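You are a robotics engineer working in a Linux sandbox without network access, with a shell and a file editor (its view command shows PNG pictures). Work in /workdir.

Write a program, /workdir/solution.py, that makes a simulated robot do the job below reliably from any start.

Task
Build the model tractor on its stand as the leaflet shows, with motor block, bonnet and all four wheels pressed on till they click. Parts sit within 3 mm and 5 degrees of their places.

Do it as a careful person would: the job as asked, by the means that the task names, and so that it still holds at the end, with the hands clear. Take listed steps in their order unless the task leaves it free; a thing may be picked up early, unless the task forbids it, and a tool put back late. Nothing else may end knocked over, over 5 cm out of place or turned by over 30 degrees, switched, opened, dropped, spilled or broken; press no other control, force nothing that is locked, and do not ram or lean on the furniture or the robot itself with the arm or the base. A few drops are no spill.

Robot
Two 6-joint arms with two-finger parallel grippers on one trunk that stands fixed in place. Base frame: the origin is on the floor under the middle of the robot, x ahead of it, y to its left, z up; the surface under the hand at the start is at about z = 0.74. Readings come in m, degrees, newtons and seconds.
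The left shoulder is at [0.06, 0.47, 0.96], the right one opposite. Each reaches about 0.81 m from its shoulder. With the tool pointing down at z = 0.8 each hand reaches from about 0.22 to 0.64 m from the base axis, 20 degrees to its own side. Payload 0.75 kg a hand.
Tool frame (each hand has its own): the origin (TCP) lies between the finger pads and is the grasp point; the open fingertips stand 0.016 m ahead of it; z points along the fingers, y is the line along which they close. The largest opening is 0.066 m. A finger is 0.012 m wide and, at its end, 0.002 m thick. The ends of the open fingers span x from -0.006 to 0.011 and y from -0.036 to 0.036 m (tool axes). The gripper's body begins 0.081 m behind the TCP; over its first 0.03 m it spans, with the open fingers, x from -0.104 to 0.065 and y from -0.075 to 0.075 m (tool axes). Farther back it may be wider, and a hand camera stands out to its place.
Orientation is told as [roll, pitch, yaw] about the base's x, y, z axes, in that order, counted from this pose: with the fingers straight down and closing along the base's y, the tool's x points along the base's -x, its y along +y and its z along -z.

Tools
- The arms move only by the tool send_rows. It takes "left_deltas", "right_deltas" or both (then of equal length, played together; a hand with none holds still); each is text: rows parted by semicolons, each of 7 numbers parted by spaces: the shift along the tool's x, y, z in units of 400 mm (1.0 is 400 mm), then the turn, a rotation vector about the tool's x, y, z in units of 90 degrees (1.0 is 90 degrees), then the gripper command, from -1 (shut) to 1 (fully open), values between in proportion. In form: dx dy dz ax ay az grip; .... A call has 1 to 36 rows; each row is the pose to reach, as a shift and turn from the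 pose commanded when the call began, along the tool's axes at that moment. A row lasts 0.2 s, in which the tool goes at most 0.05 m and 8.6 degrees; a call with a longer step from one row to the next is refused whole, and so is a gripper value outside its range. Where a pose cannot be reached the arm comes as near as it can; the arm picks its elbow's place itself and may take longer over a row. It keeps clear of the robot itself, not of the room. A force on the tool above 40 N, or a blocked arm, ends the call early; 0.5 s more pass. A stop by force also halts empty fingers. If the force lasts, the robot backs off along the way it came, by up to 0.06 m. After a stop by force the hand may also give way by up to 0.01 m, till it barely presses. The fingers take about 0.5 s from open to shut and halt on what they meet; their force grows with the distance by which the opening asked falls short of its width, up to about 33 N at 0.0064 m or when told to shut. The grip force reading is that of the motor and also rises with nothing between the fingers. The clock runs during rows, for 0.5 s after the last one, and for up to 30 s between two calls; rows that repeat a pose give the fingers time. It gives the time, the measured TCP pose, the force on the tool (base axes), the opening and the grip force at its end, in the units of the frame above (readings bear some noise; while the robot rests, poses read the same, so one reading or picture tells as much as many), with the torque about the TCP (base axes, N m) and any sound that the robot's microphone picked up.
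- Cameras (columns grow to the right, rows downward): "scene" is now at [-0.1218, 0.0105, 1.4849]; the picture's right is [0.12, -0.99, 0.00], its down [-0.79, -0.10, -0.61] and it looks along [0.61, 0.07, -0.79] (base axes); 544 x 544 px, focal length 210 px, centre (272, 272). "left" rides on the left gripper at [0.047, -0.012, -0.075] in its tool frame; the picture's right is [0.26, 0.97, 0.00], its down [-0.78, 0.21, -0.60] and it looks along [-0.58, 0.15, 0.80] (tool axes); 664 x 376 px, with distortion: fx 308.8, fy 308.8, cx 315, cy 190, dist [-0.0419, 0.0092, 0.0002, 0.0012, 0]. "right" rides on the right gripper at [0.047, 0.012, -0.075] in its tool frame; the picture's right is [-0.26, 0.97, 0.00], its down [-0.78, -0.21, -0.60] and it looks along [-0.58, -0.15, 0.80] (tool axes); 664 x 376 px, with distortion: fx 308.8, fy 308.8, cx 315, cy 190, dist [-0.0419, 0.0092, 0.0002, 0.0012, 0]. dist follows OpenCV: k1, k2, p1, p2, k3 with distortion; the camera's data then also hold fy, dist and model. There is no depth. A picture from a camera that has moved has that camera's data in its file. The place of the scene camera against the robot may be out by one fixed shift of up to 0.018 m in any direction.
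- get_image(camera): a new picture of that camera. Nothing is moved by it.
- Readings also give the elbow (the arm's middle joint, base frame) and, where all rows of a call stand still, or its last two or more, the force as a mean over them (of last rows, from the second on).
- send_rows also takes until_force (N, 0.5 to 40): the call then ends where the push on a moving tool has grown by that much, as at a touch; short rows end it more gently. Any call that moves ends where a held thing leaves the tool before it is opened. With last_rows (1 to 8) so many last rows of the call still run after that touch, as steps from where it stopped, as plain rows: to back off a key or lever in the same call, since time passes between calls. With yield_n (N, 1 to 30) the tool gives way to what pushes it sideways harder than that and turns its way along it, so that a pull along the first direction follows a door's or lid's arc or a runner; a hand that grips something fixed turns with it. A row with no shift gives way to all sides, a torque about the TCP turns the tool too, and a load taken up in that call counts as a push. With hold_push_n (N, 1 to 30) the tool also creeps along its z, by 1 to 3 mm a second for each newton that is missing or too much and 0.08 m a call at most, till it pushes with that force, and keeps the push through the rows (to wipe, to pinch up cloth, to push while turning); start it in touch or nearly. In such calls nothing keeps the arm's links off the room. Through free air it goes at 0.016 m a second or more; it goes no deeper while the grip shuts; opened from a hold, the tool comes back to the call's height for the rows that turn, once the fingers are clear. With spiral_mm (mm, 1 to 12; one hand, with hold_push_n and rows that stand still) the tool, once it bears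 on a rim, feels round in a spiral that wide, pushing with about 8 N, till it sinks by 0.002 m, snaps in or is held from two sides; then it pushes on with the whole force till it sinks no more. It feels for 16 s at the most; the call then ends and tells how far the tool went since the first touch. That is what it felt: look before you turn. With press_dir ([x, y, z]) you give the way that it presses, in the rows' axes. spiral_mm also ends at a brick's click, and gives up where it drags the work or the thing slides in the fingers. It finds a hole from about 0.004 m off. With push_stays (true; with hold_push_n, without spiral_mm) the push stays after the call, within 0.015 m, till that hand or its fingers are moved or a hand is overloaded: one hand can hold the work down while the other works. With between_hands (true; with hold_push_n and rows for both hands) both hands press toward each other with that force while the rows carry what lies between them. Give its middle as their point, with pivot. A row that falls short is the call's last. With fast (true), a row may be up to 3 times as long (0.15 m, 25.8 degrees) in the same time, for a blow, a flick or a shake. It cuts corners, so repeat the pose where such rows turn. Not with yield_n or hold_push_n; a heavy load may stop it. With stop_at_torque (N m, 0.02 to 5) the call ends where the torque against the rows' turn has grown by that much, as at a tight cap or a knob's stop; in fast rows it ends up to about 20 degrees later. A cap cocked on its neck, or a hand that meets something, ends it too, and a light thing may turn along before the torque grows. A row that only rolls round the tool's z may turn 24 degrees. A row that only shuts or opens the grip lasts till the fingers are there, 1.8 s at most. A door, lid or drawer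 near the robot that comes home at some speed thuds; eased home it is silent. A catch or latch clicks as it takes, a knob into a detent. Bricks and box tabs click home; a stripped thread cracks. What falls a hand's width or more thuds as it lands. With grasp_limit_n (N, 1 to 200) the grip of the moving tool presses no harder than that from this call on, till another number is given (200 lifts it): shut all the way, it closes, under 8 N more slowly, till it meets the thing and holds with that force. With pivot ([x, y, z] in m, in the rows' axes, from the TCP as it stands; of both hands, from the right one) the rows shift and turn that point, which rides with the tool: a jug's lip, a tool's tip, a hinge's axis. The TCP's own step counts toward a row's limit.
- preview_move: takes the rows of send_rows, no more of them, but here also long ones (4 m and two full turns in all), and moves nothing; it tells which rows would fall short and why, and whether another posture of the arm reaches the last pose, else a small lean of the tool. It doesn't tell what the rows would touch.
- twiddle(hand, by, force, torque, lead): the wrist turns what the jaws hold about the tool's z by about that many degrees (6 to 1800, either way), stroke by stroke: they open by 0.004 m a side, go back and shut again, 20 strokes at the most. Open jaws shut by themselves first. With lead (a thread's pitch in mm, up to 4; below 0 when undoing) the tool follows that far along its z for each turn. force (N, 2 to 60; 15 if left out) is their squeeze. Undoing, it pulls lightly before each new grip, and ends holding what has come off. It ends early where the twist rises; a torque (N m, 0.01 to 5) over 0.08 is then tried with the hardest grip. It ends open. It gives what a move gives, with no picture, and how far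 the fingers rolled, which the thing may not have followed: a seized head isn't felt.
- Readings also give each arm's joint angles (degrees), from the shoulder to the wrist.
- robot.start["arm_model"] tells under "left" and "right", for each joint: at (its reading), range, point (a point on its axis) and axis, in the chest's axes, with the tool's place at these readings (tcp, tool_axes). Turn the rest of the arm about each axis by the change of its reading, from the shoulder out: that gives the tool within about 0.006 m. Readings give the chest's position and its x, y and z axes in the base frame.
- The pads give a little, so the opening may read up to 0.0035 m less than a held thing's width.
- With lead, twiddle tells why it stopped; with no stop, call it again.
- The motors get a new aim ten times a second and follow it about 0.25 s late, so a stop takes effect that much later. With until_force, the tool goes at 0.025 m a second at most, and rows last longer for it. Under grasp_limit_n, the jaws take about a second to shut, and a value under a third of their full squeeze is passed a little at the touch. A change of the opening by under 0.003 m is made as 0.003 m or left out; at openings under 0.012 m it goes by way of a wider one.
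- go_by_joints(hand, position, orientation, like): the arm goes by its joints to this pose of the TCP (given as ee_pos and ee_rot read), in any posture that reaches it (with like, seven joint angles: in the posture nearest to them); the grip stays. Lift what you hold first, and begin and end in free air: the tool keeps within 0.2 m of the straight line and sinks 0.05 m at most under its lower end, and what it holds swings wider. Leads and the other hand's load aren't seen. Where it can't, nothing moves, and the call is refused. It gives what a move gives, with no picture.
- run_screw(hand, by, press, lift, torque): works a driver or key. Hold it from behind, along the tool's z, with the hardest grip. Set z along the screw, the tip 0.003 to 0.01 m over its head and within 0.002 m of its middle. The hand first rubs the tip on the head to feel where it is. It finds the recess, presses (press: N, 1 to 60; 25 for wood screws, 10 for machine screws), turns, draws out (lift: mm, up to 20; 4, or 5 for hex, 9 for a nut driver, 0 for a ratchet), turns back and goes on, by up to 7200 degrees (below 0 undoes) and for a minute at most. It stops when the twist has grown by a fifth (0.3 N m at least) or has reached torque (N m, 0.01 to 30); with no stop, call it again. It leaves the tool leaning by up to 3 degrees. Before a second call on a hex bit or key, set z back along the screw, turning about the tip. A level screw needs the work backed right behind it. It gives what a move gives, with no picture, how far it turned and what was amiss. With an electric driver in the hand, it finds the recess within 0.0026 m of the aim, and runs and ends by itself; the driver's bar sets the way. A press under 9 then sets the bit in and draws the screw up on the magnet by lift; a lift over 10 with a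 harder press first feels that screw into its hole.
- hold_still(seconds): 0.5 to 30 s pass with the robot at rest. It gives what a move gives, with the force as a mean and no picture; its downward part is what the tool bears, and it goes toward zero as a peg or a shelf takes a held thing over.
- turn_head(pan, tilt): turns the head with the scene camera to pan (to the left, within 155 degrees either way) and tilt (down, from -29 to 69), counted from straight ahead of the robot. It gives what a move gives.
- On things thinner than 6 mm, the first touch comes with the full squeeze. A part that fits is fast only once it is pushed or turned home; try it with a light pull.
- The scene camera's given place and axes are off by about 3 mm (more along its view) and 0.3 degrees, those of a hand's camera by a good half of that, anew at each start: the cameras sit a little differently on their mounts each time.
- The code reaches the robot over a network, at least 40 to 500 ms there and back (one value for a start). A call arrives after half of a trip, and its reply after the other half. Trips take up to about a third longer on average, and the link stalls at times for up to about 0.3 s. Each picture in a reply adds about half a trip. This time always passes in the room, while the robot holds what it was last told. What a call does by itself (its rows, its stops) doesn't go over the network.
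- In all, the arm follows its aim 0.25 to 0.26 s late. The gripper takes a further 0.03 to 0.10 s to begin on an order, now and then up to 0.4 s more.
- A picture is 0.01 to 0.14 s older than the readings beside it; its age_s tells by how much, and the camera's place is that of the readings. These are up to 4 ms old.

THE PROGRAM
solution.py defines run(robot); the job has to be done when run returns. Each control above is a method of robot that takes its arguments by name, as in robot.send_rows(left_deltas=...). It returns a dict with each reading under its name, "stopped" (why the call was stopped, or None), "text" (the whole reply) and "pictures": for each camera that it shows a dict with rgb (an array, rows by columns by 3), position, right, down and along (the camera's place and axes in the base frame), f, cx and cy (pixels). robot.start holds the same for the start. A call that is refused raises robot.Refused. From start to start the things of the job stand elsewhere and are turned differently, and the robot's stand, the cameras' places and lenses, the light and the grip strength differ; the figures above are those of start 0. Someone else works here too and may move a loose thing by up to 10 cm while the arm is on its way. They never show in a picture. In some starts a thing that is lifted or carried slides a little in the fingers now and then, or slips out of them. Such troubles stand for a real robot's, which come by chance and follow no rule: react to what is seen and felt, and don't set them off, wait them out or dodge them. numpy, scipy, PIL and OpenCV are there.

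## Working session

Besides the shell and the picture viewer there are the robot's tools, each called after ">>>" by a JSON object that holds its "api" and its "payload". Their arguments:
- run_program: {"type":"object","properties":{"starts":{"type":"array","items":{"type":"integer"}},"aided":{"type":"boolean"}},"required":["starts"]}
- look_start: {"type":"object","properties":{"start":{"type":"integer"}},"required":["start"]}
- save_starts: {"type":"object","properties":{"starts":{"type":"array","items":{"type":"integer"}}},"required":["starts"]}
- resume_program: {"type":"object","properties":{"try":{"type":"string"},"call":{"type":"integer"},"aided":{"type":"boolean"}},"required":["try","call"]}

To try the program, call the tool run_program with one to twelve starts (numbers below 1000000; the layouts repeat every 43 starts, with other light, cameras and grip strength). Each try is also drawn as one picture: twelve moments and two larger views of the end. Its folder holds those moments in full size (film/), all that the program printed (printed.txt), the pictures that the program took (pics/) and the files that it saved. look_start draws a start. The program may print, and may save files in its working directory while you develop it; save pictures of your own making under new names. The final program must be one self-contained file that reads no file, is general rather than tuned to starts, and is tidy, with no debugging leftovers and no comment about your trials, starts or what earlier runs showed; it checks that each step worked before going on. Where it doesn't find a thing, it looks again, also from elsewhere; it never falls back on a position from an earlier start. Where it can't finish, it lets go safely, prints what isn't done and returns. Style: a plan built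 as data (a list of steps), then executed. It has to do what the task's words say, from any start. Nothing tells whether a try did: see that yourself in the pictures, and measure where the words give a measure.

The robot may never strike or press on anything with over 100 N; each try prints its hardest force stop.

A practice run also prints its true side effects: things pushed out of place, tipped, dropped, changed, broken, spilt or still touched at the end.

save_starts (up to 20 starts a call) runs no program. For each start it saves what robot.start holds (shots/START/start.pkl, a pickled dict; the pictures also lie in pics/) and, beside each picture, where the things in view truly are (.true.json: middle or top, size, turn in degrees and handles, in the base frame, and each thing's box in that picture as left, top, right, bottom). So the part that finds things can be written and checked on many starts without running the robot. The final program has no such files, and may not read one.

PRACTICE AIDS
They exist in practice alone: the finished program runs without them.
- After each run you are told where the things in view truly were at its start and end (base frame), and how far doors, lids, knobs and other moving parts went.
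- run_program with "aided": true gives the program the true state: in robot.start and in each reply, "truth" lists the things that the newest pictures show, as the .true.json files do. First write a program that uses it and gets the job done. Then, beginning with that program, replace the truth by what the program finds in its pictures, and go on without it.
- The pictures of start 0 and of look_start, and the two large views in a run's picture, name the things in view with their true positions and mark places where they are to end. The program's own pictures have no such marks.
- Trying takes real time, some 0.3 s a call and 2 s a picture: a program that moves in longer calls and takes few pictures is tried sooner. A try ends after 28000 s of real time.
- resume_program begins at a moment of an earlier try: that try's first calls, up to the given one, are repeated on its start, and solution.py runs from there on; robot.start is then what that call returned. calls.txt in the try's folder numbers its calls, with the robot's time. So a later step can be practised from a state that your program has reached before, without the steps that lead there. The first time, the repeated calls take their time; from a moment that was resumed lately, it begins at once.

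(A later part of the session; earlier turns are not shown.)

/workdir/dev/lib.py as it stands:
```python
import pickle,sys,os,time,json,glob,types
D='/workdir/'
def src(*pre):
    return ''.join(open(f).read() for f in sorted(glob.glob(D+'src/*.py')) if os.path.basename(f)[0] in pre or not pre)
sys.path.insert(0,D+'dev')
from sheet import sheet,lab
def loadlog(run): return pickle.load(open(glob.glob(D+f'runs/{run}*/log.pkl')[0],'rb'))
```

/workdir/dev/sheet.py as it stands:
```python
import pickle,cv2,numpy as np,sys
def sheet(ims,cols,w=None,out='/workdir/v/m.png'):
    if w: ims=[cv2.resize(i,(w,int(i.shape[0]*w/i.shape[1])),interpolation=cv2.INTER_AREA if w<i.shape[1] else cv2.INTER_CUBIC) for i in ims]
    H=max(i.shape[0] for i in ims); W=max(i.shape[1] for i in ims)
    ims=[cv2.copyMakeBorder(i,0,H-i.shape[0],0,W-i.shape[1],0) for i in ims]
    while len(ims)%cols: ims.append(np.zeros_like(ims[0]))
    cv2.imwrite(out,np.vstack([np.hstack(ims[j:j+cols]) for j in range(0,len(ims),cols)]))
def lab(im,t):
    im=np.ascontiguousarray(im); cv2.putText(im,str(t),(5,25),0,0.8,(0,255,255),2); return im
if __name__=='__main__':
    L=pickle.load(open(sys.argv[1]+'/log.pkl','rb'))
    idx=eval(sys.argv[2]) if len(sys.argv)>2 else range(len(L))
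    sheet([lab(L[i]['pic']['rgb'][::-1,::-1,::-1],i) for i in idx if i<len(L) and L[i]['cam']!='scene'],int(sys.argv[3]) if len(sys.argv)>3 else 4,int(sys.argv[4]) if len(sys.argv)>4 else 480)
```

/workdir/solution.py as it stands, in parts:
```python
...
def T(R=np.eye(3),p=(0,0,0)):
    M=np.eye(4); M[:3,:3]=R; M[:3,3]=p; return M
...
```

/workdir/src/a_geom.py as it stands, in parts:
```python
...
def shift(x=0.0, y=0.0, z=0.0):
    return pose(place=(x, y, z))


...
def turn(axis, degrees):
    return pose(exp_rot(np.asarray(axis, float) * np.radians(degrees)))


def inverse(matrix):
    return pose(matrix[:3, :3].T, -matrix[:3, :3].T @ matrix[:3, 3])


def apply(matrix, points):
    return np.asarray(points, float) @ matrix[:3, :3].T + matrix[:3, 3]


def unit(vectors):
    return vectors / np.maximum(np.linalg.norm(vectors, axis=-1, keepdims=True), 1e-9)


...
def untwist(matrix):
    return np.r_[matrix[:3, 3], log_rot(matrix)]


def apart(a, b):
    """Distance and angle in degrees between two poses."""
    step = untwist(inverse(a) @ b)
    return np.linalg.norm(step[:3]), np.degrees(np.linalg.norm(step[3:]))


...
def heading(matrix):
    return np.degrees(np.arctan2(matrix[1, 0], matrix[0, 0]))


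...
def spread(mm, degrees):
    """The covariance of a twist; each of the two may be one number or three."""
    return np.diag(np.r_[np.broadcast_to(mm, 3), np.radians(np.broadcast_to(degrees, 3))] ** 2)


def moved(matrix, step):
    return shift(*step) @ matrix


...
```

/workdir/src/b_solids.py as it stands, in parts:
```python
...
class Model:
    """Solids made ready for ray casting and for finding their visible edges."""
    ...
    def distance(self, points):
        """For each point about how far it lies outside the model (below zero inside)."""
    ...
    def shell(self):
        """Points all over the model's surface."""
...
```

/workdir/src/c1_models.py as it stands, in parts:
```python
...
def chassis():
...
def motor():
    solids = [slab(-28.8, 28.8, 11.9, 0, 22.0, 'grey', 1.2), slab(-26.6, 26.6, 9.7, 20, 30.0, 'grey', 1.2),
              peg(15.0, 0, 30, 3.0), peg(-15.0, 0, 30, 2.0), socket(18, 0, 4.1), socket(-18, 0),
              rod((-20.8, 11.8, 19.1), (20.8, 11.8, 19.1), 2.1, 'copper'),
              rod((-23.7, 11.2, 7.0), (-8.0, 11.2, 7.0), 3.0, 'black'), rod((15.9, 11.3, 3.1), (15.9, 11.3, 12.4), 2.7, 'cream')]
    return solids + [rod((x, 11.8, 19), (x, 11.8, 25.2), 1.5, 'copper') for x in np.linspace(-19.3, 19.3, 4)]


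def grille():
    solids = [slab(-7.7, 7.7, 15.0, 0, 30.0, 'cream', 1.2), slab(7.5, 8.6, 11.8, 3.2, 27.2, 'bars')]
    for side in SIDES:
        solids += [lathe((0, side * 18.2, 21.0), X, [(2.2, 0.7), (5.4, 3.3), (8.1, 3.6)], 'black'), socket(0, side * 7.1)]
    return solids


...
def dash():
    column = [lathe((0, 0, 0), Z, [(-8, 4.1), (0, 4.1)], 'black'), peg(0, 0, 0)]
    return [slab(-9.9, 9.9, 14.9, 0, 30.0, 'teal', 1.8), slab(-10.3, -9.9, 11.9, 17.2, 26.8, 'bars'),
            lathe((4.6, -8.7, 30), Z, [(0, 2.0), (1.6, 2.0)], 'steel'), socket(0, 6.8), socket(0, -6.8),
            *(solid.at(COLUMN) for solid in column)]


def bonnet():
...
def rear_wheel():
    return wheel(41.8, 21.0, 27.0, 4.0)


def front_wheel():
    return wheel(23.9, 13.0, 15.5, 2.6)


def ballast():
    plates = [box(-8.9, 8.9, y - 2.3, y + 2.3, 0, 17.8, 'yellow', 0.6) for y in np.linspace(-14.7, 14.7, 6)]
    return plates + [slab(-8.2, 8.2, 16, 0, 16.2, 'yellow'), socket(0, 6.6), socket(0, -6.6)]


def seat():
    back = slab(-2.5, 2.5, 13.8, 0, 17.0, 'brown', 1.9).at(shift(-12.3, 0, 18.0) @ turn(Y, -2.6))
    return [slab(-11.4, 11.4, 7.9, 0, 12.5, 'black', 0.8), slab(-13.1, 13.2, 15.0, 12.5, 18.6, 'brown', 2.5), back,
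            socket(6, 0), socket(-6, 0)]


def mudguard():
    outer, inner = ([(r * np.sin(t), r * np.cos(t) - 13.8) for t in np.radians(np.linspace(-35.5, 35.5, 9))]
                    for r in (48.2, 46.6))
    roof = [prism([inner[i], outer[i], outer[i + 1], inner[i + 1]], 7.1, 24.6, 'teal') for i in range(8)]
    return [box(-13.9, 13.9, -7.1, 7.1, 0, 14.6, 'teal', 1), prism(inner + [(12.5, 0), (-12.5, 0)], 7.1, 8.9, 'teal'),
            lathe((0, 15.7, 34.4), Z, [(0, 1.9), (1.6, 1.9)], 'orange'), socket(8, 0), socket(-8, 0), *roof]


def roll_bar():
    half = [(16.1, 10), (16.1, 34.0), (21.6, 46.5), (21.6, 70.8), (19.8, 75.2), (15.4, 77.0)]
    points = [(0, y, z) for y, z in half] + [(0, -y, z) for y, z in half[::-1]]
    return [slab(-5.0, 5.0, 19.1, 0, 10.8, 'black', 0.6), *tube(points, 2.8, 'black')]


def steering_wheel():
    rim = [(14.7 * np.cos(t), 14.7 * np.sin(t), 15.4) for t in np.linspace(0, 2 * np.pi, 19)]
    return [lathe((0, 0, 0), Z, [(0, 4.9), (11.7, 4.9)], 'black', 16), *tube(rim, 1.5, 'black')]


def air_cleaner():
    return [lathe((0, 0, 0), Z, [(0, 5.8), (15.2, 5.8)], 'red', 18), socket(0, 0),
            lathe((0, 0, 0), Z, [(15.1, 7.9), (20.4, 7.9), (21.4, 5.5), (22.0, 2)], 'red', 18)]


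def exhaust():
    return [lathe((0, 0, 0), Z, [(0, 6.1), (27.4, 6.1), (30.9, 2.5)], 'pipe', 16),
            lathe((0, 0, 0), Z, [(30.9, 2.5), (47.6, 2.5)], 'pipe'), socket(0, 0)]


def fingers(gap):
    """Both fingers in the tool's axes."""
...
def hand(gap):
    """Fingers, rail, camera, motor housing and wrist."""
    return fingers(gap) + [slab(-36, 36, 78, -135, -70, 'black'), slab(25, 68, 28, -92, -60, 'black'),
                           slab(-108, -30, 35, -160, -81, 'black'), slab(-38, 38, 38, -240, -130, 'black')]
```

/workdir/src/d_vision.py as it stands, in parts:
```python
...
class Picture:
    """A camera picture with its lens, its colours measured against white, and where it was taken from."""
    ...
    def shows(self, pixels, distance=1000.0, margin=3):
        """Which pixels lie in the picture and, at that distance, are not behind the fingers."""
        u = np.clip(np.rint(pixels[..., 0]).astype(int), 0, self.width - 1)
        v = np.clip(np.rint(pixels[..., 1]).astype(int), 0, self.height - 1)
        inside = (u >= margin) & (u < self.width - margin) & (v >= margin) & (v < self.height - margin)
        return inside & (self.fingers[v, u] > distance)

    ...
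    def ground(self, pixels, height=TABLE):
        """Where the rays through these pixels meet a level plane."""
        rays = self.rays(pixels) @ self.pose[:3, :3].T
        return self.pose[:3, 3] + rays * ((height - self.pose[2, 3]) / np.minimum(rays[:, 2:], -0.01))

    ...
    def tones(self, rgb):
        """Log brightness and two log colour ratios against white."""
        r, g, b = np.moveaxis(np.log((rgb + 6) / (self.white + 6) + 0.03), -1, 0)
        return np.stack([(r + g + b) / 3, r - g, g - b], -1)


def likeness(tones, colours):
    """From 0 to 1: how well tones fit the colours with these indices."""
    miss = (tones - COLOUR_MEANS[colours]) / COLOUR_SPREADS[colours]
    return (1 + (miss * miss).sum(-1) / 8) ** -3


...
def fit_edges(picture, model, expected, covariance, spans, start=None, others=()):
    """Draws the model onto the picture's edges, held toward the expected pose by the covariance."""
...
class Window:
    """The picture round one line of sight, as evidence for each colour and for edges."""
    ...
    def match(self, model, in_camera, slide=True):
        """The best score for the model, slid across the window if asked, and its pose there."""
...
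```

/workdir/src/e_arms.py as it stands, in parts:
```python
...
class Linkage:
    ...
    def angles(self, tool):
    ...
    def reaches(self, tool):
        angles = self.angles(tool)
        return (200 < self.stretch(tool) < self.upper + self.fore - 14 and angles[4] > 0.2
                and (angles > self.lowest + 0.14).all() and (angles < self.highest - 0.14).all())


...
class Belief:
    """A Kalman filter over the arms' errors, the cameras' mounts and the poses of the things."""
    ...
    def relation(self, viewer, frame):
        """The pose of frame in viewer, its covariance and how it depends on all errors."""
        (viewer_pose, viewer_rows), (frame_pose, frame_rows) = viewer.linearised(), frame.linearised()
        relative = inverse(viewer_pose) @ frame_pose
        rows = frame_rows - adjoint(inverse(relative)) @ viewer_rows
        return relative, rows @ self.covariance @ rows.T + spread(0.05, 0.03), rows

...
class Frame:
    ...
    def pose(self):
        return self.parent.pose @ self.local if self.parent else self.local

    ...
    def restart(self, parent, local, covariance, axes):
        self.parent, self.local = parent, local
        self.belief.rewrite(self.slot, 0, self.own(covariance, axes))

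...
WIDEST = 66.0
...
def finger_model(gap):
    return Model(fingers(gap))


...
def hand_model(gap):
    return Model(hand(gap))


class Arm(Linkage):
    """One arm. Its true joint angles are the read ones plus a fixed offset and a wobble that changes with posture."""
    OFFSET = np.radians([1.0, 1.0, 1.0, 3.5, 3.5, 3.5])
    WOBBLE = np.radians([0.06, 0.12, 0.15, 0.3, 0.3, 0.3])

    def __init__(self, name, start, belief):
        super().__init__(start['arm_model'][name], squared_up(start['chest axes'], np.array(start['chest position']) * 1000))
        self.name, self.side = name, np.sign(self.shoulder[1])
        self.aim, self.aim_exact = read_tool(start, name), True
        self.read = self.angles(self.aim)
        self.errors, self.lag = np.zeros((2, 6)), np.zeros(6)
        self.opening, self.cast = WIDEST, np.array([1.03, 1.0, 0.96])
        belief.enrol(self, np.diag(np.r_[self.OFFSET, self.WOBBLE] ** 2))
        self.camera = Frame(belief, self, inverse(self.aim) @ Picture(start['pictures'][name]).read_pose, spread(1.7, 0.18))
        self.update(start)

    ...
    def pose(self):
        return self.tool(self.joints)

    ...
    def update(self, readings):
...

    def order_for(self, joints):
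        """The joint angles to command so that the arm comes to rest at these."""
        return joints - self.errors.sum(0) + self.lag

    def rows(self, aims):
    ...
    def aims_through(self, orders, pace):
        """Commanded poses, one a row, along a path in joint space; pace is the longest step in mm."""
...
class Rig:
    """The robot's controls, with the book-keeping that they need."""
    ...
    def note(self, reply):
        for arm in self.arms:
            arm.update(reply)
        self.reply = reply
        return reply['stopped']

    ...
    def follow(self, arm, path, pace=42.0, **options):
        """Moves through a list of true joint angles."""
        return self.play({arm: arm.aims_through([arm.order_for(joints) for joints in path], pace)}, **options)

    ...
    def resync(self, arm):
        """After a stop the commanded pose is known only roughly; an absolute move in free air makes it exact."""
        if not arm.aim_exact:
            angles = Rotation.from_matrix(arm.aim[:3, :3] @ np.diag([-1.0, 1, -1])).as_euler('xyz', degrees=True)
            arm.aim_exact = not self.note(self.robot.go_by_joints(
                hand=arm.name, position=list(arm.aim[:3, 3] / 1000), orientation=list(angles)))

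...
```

```bash
cd /workdir; python3 - <<'E'
s=open('/workdir/src/e_arms.py').read()
s=s.replace('''    def order_for(self, joints):
        """The joint angles to command so that the arm comes to rest at these."""
        return joints - self.errors.sum(0) + self.lag
''','''    def orders_for(self, path):
        """The joint angles to command for a path: friction makes each joint trail by the way that it turns."""
        orders = []
        for before, joints in zip([self.joints] + path, path):
            turning = np.clip((joints - before) / 0.008, -1, 1)
            self.lag = self.lag + abs(turning) * (np.where(turning > 0, *self.TRAIL) - self.lag)
            orders.append(joints - self.errors.sum(0) + self.lag + self.trim)
        return orders
''')
s=s.replace("    WOBBLE = np.radians([0.06, 0.12, 0.15, 0.3, 0.3, 0.3])\n","    WOBBLE = np.radians([0.06, 0.12, 0.15, 0.3, 0.3, 0.3])\n    TRAIL = np.radians([[0.08, 0.4, 0.45, 0.15, 0.05, 0.1], [-0.08, -1.3, -0.2, -0.15, -0.25, -0.1]])\n")
s=s.replace("self.errors, self.lag = np.zeros((2, 6)), np.zeros(6)","self.errors, self.lag, self.trim = np.zeros((2, 6)), np.zeros(6), np.zeros(6)")
s=s.replace("arm.aims_through([arm.order_for(joints) for joints in path], pace)","arm.aims_through(arm.orders_for(path), pace)")
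open('/workdir/src/e_arms.py','w').write(s)
E
cat > src/f_kit.py <<'E'


# ---------------------------------------------------------------- the parts and how they can be held


@dataclass(eq=False)
class Kind:
    """grips: (middle, closing axis, width). turns: how many turns about its z leave the part looking the same."""
    name: str
    model: Model
    grips: list
    turns: int = 1
    travel: float = 8.0
    clicks: bool = False


ROUND = 24

CHASSIS = Kind('chassis', Model(chassis()), [])
MOTOR = Kind('motor block', Model(motor()), [((0, 0, 13), Y, 26), ((0, 0, 13), X, 58), ((0, 0, 15), Z, 30)], clicks=True)
GRILLE = Kind('grille', Model(grille()), [((-3, 0, 14), Y, 30), ((0, 0, 15), X, 17), ((0, 0, 15), Z, 30)])
DASH = Kind('dash', Model(dash()), [((0, 0, 15), Y, 30), ((0, 0, 15), X, 20)])
BONNET = Kind('bonnet', Model(bonnet()), [((-5, 0, 4), Y, 33), ((0, 0, 7), Z, 14)], clicks=True)
REAR_WHEEL = Kind('rear wheel', Model(rear_wheel()), [((30, 0, 10.5), Z, 22)], ROUND, 17.2, True)
FRONT_WHEEL = Kind('front wheel', Model(front_wheel()), [((0, 0, 6.5), Y, 48)], ROUND, 11.3, True)
BALLAST = Kind('ballast', Model(ballast()), [((0, 0, 8), Y, 34), ((0, 0, 8), X, 18), ((0, 0, 9), Z, 18)], 2)
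SEAT = Kind('seat', Model(seat()), [((-2, 0, 15), Y, 30)])
MUDGUARD = Kind('mudguard', Model(mudguard()), [((0, -1, 7), X, 28)])
ROLL_BAR = Kind('roll bar', Model(roll_bar()), [((0, 0, 54), Y, 49)], 2)
STEERING_WHEEL = Kind('steering wheel', Model(steering_wheel()), [((0, 0, 14), Y, 33)], ROUND)
AIR_CLEANER = Kind('air cleaner', Model(air_cleaner()), [((0, 0, 15), Y, 16)], ROUND)
EXHAUST = Kind('exhaust', Model(exhaust()), [((0, 0, 16), Y, 12)], ROUND)


class Thing(Frame):
    """The chassis or one part."""

    def __init__(self, belief, kind):
        super().__init__(belief, None, np.eye(4), spread(1, 1))
        self.kind, self.model, self.found = kind, kind.model, False

    @property
    def middle(self):
        return apply(self.pose, self.model.middle)

    @property
    def level(self):
        """The base's axes at the thing's middle."""
        return shift(*self.middle)
E
cat > src/g_space.py <<'E'


# ---------------------------------------------------------------- free space

DOWN = pose(np.diag([-1.0, 1, -1]))


def pointing(azimuth, lean=0.0, roll=0.0):
    """The tool's turn: down, leaning toward the azimuth, then rolled about its own z."""
    return turn(Z, azimuth) @ turn(Y, -lean) @ DOWN @ turn(Z, roll)


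def bearing(arm, point):
    return np.degrees(np.arctan2(*(point - arm.shoulder)[1::-1]))


class Space:
    """What a hand and its load must keep clear of: a cloud of points, a floor and a far limit."""

    def __init__(self, clouds, floor, far):
        self.points, self.floor, self.far = np.vstack([np.zeros((0, 3))] + clouds), floor, far

    def room(self, model, where):
        """How far the model is from touching anything, up to 15 mm."""
        corners = apply(where, model.corners)
        low, high = corners.min(0) - 15, corners.max(0) + 15
        near = self.points[((self.points > low) & (self.points < high)).all(1)]
        beyond = np.maximum(self.far - corners[:, 0] + 0.3 * (corners[:, 2] - TABLE), corners[:, 2] - 1080)
        return min(model.distance(apply(inverse(where), near)).min(initial=15), corners[:, 2].min() - self.floor, beyond.min())

    def route(self, arm, goal, bodies):
        """Joint angles that lead to the goal, over the things if need be. bodies: (model, pose in the tool)."""
        def room(tool):
            return min(self.room(model, tool @ offset) for model, offset in bodies)

        def raised(tool, height):
            for inward in (0, 20, 45, 80):
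                above = moved(tool, Z * max(0, height - tool[2, 3]) + unit((arm.shoulder - tool[:3, 3]) * [1, 1, 0]) * inward)
                if arm.reaches(above):
                    return above
            return tool

        start = arm.pose
        ends = room(start), room(goal)
        low = min(start[2, 3], goal[2, 3])
        best = -np.inf, None
        for height in (low, max(start[2, 3], goal[2, 3], low + 40), 910, 960, 1010, 1060):
            corners = [arm.joints] + [arm.angles(tool) for tool in (raised(start, height), raised(goal, height), goal)]
            spare = np.inf
            for a, b in zip(corners, corners[1:]):
                for joints in np.linspace(a, b, 2 + int(abs(b - a).max() / 0.06))[1:]:
                    tool = arm.tool(joints)
                    wanted = min(12, *(end - 1 + 0.1 * apart(tool, at)[0] for end, at in zip(ends, (start, goal))))
                    spare = min(spare, room(tool) - wanted)
                    if spare < best[0]:
                        break
            best = max(best, (spare, corners[1:]), key=lambda option: option[0])
            if spare >= 0:
                break
        return best[1] if best[0] > -4 else None
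E
cat > src/i_skills.py <<'E'


# ---------------------------------------------------------------- looking and moving


class Trouble(Exception):
    """A step cannot be done as things stand."""


class Bench:
    """The robot at the table: what it knows of the things, and how it looks at them and moves among them."""

    def __init__(self, robot, kinds):
        self.rig = Rig(robot)
        self.belief, self.arms = self.rig.belief, self.rig.arms
        self.chassis = Thing(self.belief, CHASSIS)
        self.parts = [Thing(self.belief, kind) for kind in kinds]
        self.surveyed = False

    def load(self, arm):
        return next((part for part in self.parts if part.parent is arm), None)

    def space(self, arm, without=(), far=640.0):
        other = self.rig.other(arm)
        things = [t for t in (self.chassis, *self.parts) if t.found and t.parent is not arm and t not in without]
        clouds = [apply(t.pose, t.model.shell) for t in things] + [apply(other.pose, hand_model(WIDEST).shell[::3])]
        return Space(clouds, TABLE if self.surveyed else TABLE + 100, far)

    def travel(self, arm, goal, far=640.0):
        self.rig.resync(arm)
        load = self.load(arm)
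        bodies = [(hand_model(round(max(arm.gap, arm.opening))), np.eye(4))] + ([(load.model, load.local)] if load else [])
        path = self.space(arm, far=max(far, arm.pose[0, 3] + 40, goal[0, 3] + 40)).route(arm, goal, bodies)
        if path is None:
            raise Trouble('there is no free way for the hand')
        arm.trim = np.zeros(6)
        if self.rig.follow(arm, path, 30.0 if load else 42.0):
            raise Trouble('the hand met something on its way')

    def park(self, arm):
        home = shift(300, arm.side * 360, 1020) @ pointing(-arm.side * 20)
        if apart(arm.pose, home)[0] > 40:
            self.travel(arm, home)

    def viewpoint(self, arm, point, distance, azimuth=0.0, lean=0.0, roll=0.0):
        """A free tool pose, as near as may be to the one asked for, that shows the point between the fingertips."""
        eye = arm.camera.local[:3, 3]
        sight = unit(np.array([0, 0, 15.0]) - eye)
        space = self.space(arm, far=max(640.0, point[0] + 20))
        options = itertools.product((0, 12, 24, 36, 48), (1, 0.5, 0), (0, 30, 70, 120))
        for more_lean, share, farther in sorted(options, key=lambda o: o[0] + (1 - o[1]) * 25 + o[2] * 0.4):
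            turned = pointing(bearing(arm, point) + azimuth * share, lean + more_lean, roll * share)
            tool = shift(*point) @ turned @ shift(*-(eye + sight * (distance + farther)))
            if arm.reaches(tool) and space.room(hand_model(WIDEST), tool) > 12:
                return tool
        raise Trouble('no place to look from')

    def look(self, arm, point, distance, **direction):
        self.travel(arm, self.viewpoint(arm, np.array(point, float), distance, **direction))
        return self.rig.picture(arm)

    def measure(self, arm, picture, thing, starts=(None,), spans=(8, 5, 3, 2, 2), least=0.25, others=()):
        """Fits the thing to the picture and, if enough of its edges are found, takes that in."""
        expected, covariance, _ = self.belief.relation(arm.camera, thing)
        others = [(other.model, inverse(arm.camera.pose) @ other.pose) for other in others]
        fits = [fit_edges(picture, thing.model, expected, covariance, spans, start, others) for start in starts]
        fit = max(fits, key=lambda fit: fit.support * min(fit.edges, 0.8 * max(f.edges for f in fits)))
        if fit.support < least:
            return False
        self.belief.absorb(arm.camera, thing, fit)
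        picture.pose = arm.camera.pose
        return True

    def check_fingers(self, arm, picture):
        """Learns from the fingers' outline how the camera sits on the hand."""
        picture.fingers[:] = np.inf
        expected, covariance, _ = self.belief.relation(arm.camera, arm)
        fit = fit_edges(picture, finger_model(round(arm.gap, 1)), expected, covariance, (14, 10, 6, 3, 2))
        fit.information = fit.information * 0.3
        self.belief.absorb(arm.camera, arm, fit)
        self.rig.develop(arm, picture)

    def seek_chassis(self, arm, picture):
        """Finds the chassis on its blue plate in a picture, however it is turned."""
        grid = picture.grid(4)
        blue = likeness(picture.tones(cv2.blur(picture.rgb, (5, 5))[grid[..., 1], grid[..., 0]]), COLOUR_NAMES.index('blue'))
        points = picture.ground(grid[(blue > 0.3) & picture.shows(grid)].tolist() + [[0, 0]])
        points = points[(points[:, 0] > 220) & (points[:, 0] < 680) & (abs(points[:, 1]) < 200)]
        if len(points) < 60:
            return False
        centre = self.chassis.pose[:3, 3] if self.chassis.found else np.median(points, axis=0)
        view = inverse(picture.pose)
        window = Window(picture, apply(view, centre + Z * 44), 190, 4.0)
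        guesses = sorted((window.match(self.chassis.model, view @ shift(*centre) @ turn(Z, yaw)) for yaw in range(0, 360, 8)),
                         key=lambda guess: -guess[0])
        loose = spread(12, 5)
        fits = [fit_edges(picture, self.chassis.model, guess, loose, (14, 12, 10, 8, 6, 4, 3, 2)) for _, guess in guesses[:5]]
        best = max(fits, key=lambda fit: fit.support)
        if not self.chassis.found:
            where = picture.pose @ best.in_camera
            where = shift(*where[:2, 3], TABLE) @ turn(Z, heading(where))
            self.chassis.restart(None, where, spread((40, 40, 0.4), (0.05, 0.05, 10)), where)
        seen = best.edges > 200 and self.measure(arm, picture, self.chassis, [best.in_camera], (4, 3, 2, 2), 0.3)
        self.chassis.found |= seen
        return seen

    def calibrate(self, arm):
        """Finds the chassis and, by seeing it from several sides, the arm's own errors."""
        self.park(self.rig.other(arm))
        for point in ((450, 0), (380, 0), (520, 0), (450, 60), (450, -60)):
            picture = self.look(arm, self.chassis.middle if self.chassis.found else (*point, 770), 290, azimuth=arm.side * 20)
            self.check_fingers(arm, picture)
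            if self.seek_chassis(arm, picture):
                break
        else:
            raise Trouble('the chassis is not to be seen')
        for azimuth, lean, roll in ((0, 0, 0), (0, 10, 50), (0, 10, -50), (arm.side * 40, 25, 0), (0, 20, -arm.side * 100)):
            picture = self.look(arm, self.chassis.middle, 200, azimuth=azimuth, lean=lean, roll=roll)
            if not self.measure(arm, picture, self.chassis, spans=(14, 10, 8, 5, 3, 2, 2), least=0.35):
                self.seek_chassis(arm, picture)
E
cat > dev/hooks.py <<'E'


# ================================================================ dev hooks
import pickle, time, os, sys, traceback, copy
np.set_printoptions(precision=2, suppress=True, linewidth=170)
LOG = dict(calls=[], pics=[], fits=[], marks=[])
_out = open('dev.txt', 'w', buffering=1)
def say(*a):
    print('%5.0f #%d p%d' % (LOG.get('t', 0), len(LOG['calls']), len(LOG['pics']) - 1), *[np.round(x, 2) if isinstance(x, float) else x for x in a], file=_out)
class Proxy:
    def __init__(s, r): s.r = r; s.start = r.start; s.Refused = r.Refused; s.truth = {}
    def __getattr__(s, name):
        def call(**kw):
            rep = getattr(s.r, name)(**kw)
            LOG['calls'].append((name, kw, {k: v for k, v in rep.items() if k != 'pictures'}))
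            LOG['t'] = rep.get('time_s', LOG.get('t', 0))
            if rep.get('truth') is not None: s.truth = rep['truth']
            extra = [l for l in rep['text'].split('\n') if l.strip() and not l.startswith(('left_', 'right_', 'left joints', 'right joints', 'chest', 'time_s', 'head pan'))]
            if extra and name != 'get_image': say('   >>', ' | '.join(extra)[:400])
            if name == 'get_image': LOG['pics'].append(dict(pic=rep['pictures'][kw['camera']], cam=kw['camera'], truth=rep.get('truth'), call=len(LOG['calls']), fits=[]))
            return rep
        return call
_develop = Rig.develop
def develop(self, arm, picture):
    _develop(self, arm, picture)
    if LOG['pics']: LOG['pics'][-1].update(pose=picture.pose, white=picture.white, gap=arm.gap, mount=arm.camera.local, read=arm.read, tool=arm.pose)
    picture.number = len(LOG['pics']) - 1
    return picture
Rig.develop = develop
_absorb = Belief.absorb
def absorb(self, viewer, frame, fit):
    exp, cov, _ = self.relation(viewer, frame); name = frame.kind.name if hasattr(frame, 'kind') else 'fingers'
    c = shift(*frame.model.middle) if hasattr(frame, 'model') else np.eye(4)
    d = untwist(inverse(exp @ c) @ fit.in_camera @ c)
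    _absorb(self, viewer, frame, fit)
    LOG['pics'][-1]['fits'].append((name, fit.in_camera, fit.support)); LOG['pics'][-1]['pose2'] = viewer.pose
    say('  saw', name, 'sup', fit.support, fit.edges, 'inno', d[:3].round(1), np.degrees(d[3:]).round(1))
Belief.absorb = absorb
def guarded(fn):
    def run(robot):
        t = time.time(); c = time.process_time()
        try: fn(Proxy(robot))
        except Exception: say(traceback.format_exc()); print(traceback.format_exc()[-300:])
        finally:
            pickle.dump(LOG, open('log.pkl', 'wb')); say('real', time.time() - t, 'cpu', time.process_time() - c)
    return run
E
cat > dev/build.py <<'E'
import sys; sys.path.insert(0,'/workdir/dev')
from lib import *
s=src()
if len(sys.argv)>1:
    s+=open(D+'dev/hooks.py').read()+'\n'+''.join(open(D+'dev/'+f).read()+'\n' for f in sys.argv[1:])
open(D+'solution.py','w').write(s); compile(s,'solution.py','exec'); print('built',s.count('\n'),'lines')
E
cat > dev/x1.py <<'E'
def truth_pose(t): return shift(t['centre'][0]*1000,t['centre'][1]*1000,740)@turn(Z,t['yaw']-90)
def arrive_test(b,arm,goal,wig,pace,n=6):
    back=moved(goal,Z*20); qg=arm.angles(goal); qb=arm.angles(back)
    qw=qb+np.radians([.5,0,0,1,0,1])*wig
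    arm.trim=np.zeros(6)
    for k in range(n):
        b.rig.follow(arm,[qw,qw,qg],pace)
        e=arm.pose[:3,3]-goal[:3,3]; say('arrive',wig,pace,e,np.degrees(qg-arm.joints),np.degrees(arm.trim))
        if k<2: arm.trim=arm.trim+(qg-arm.joints)*(1,.6)[k]
    for k in range(2):
        g=moved(goal,-Z*4*(k+1)); b.rig.follow(arm,[arm.angles(g)],2.0); say('   on',arm.pose[:3,3]-g[:3,3])
@guarded
def run(robot):
    b=Bench(robot,[])
    for arm in b.arms:
        b.calibrate(arm); say(arm.name,np.degrees(arm.errors),b.chassis.pose[:3,3],heading(b.chassis.pose),arm.cast)
    say([ (t['centre'],t['yaw']) for t in robot.truth if 'chassis' in t['name']])
    for arm in b.arms[::-1]:
        b.park(b.rig.other(arm)); T={}
        for x,y in((320,150),(470,150),(610,160),(600,340),(460,350),(310,350)):
            b.look(arm,(x,arm.side*y,755),270); LOG['pics'][-1]['tag']='survey'
            for t in robot.truth:
                if t['centre'][1]*arm.side>0 and 'chassis' not in t['name']: T[t['name']]=t
        for name,t in T.items():
            if 'size' not in t or max(t['size'])>.1: continue
            for k,d in enumerate((dict(azimuth=-20,lean=0),dict(azimuth=30,lean=15))):
                try: b.look(arm,np.array(t['centre'])*1000,170,**d); LOG['pics'][-1]['tag']=name
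                except Trouble as e: say(name,e)
        g=shift(380,arm.side*20,900)@pointing(0,10); b.travel(arm,moved(g,Z*20))
        for wig,pace in((1,10),(1,4),(0,10)): arrive_test(b,arm,g,wig,pace)
E
python3 dev/build.py x1.py; cat > dev/t1.py <<'E'
import sys; sys.path.insert(0,'/workdir/dev')
from lib import *
t=time.time(); exec(src()); print('load',time.time()-t)
np.set_printoptions(precision=2,suppress=True,linewidth=170)
for s in (25,6):
    st=pickle.load(open(f'shots/{s}/start.pkl','rb')); b=Bench(types.SimpleNamespace(start=st),[])
    for e in loadlog(f'006_start{s}'):
        if e['cam']=='scene': continue
        t=time.time(); arm=b.arms[e['cam']=='right']; b.rig.note(e['last']); p=b.rig.develop(arm,Picture(e['pic'])); first=not hasattr(arm,'x'); arm.x=1
        if first: b.check_fingers(arm,p); ok=b.seek_chassis(arm,p)
        else:
            M=inverse(arm.camera.pose)@b.chassis.pose; ok=b.measure(arm,p,b.chassis,spans=(14,10,8,5,3,2,2),least=.35) or 'seek %s'%b.seek_chassis(arm,p)
            ok=(ok,np.round(apart(M@shift(z=60),inverse(arm.camera.pose)@b.chassis.pose@shift(z=60)),1))
        print(s,arm.name,ok,b.chassis.pose[:3,3],round(heading(b.chassis.pose),1),np.degrees(arm.errors[0]),'%.1fs'%(time.time()-t))
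    print([(t['centre'],t['yaw']) for t in e['truth'] if 'chassis' in t['name']])
t=time.time(); g=b.viewpoint(arm,np.array([500,-300,760.]),200); print(g,time.time()-t); print(b.space(arm).route(arm,g,[(hand_model(66),np.eye(4))]),time.time()-t)
E
python3 dev/t1.py | cut -c1-150 | awk 'NR<12 || /seek|False/ || NR%6==0 || !/left|right/'
```

```text
built 1257 lines
load 1.0962145328521729
25 left True [391.09  39.58 739.99] 178.8 [ 0.1  -0.16 -0.05 -2.91  2.1  -1.26] 2.0s
25 left (True, array([2.6, 0.5])) [389.69  39.72 739.97] 178.8 [ 0.26 -0.3   0.23 -3.01  1.79 -1.09] 0.2s
25 left (True, array([3.4, 0.9])) [388.65  41.34 739.99] 179.4 [ 0.42 -0.24  0.27 -3.13  2.27 -0.56] 0.2s
25 left (True, array([2.7, 0.3])) [388.07  41.75 739.99] 179.4 [ 0.48 -0.33  0.55 -3.27  2.14 -0.45] 0.3s
25 left (True, array([3.2, 0.5])) [387.92  40.8  739.94] 179.3 [ 0.55 -0.23  0.48 -3.55  2.07 -0.25] 0.2s
25 left (True, array([0.9, 0.3])) [387.92  41.15 739.95] 179.4 [ 0.56 -0.25  0.51 -3.63  2.1  -0.14] 0.2s
25 left (True, array([1.3, 0.2])) [388.35  40.84 739.94] 179.4 [ 0.53 -0.17  0.42 -3.59  2.1  -0.16] 0.2s
25 left (True, array([1.8, 0.4])) [387.84  41.24 739.92] 179.5 [ 0.56 -0.23  0.5  -3.67  2.12 -0.02] 0.3s
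25 left (True, array([2. , 0.4])) [387.74  41.39 739.91] 179.6 [ 0.57 -0.23  0.51 -3.72  2.12  0.09] 0.2s
25 left (True, array([1.9, 0.4])) [388.18  41.35 739.92] 179.6 [ 0.55 -0.18  0.45 -3.69  2.12  0.15] 0.2s
25 left (True, array([0.5, 0.1])) [388.25  41.42 739.92] 179.6 [ 0.54 -0.18  0.45 -3.69  2.11  0.15] 0.2s
25 right (True, array([0.6, 0.2])) [389.55  42.12 739.88] 179.8 [-1.46  0.06 -0.28  1.05 -1.88 -3.27] 0.3s
25 right ('seek True', array([1.1, 0.2])) [389.69  41.6  739.67] 179.9 [-1.4  -0.23  0.17  1.1  -2.06 -3.34] 1.9s
25 right (True, array([0.7, 0.1])) [389.47  41.3  739.66] 179.9 [-1.41 -0.28  0.24  1.13 -2.06 -3.42] 0.2s
[([0.392, 0.035, 0.784], -91.0)]
6 left (True, array([0.6, 0.1])) [387.64  42.5  739.98] -19.7 [ 0.08 -0.12 -0.08  2.86 -1.34  0.43] 0.2s
6 left (True, array([1.1, 0.2])) [387.71  42.31 739.94] -19.8 [ 0.06 -0.11 -0.11  2.79 -1.39  0.47] 0.2s
6 right (True, array([0.2, 0.3])) [394.02  47.69 739.98] -18.9 [ 1.38 -0.68  0.71 -1.2   1.06 -0.89] 0.2s
6 right (True, array([0.6, 0.2])) [393.44  47.59 740.01] -19.0 [ 1.37 -0.58  0.5  -1.29  1.36 -1.05] 0.2s
[([0.388, 0.052, 0.784], 71.0)]
[[  -0.93   -0.36    0.    439.39]
 [  -0.36    0.93    0.   -307.51]
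 [   0.      0.     -1.    883.77]
 [   0.      0.      0.      1.  ]] 0.3472914695739746
[array([-0.92, -0.58,  0.62, -0.18,  1.34, -2.51]), array([-0.4 , -1.06,  1.56, -0.  ,  1.07, -0.04]), array([-0.4 , -1.06,  1.56, -0.  ,  1.07, -0.04
```

```bash
cd /workdir; python3 - <<'E'
import json
for i in range(43):
    seen={}
    for c in ('scene','left','right'):
        for t in json.load(open(f'shots/{i}/pics/000_{c}.true.json'))['things']: seen[(t['name'],tuple(t['centre']))]=t
    ch=[t for t in seen.values() if 'chassis' in t['name']][0]
    print(i,int(ch['centre'][0]*1000),int(ch['centre'][1]*1000),int(ch['yaw']),' '.join(f"{t['name'].split()[-1][:4] if 'dash' not in t['name'] else 'dash'}{int(t['tilt'])}" for t in seen.values() if t['tilt']>3 and 'tractor wheel' not in t['name'] and not ('motor' in t['name'] and t['tilt']==90)),end=' | ')
E
```

```text
0 418 -15 -90 seat24 ball90 | 1 468 35 -90 seat81 | 2 468 -15 -90  | 3 543 13 84  | 4 502 37 -113  | 5 468 -15 -90 gril90 dash90 mudg37 | 6 388 52 71 bonn13 | 7 468 -15 -90 gril90 bloc114 | 8 439 23 -91 gril27 stac90 ball21 bonn9 | 9 466 -4 -98  | 10 501 32 93 dash27 bonn10 | 11 468 -15 -90 ball90 bonn8 | 12 417 32 84 bloc115 bonn11 | 13 434 55 81 bloc96 bonn10 | 14 372 22 72 seat90 bloc91 bonn12 | 15 434 -12 91 ball90 bonn8 | 16 470 5 95 bonn8 | 17 445 -30 -78 dash90 bonn10 | 18 468 24 90 dash90 | 19 418 35 -90  | 20 482 -40 -92 seat30 bloc122 bonn13 | 21 468 -65 -90 bloc102 | 22 425 -40 -90 bloc79 bonn13 | 23 468 -15 -90  | 24 352 47 105 bloc93 | 25 392 35 -91 mudg57 | 26 387 -9 1 seat25 bloc124 | 27 418 35 -90 seat60 bloc76 bonn14 | 28 418 35 -90  | 29 468 35 -90  | 30 468 -15 -90 dash90 bonn8 | 31 508 29 95  | 32 475 63 -91  | 33 450 -71 -75 dash90 seat81 | 34 418 35 -90 bonn10 | 35 392 25 -85 dash86 seat144 |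 36 479 33 -77  | 37 468 -15 -90 dash31 seat81 bonn8 | 38 354 51 -92 dash90 | 39 418 35 -90 dash20 mudg57 bloc107 | 40 468 -15 -90  | 41 418 35 -90 dash86 bloc96 | 42 468 -15 -90  | 
```

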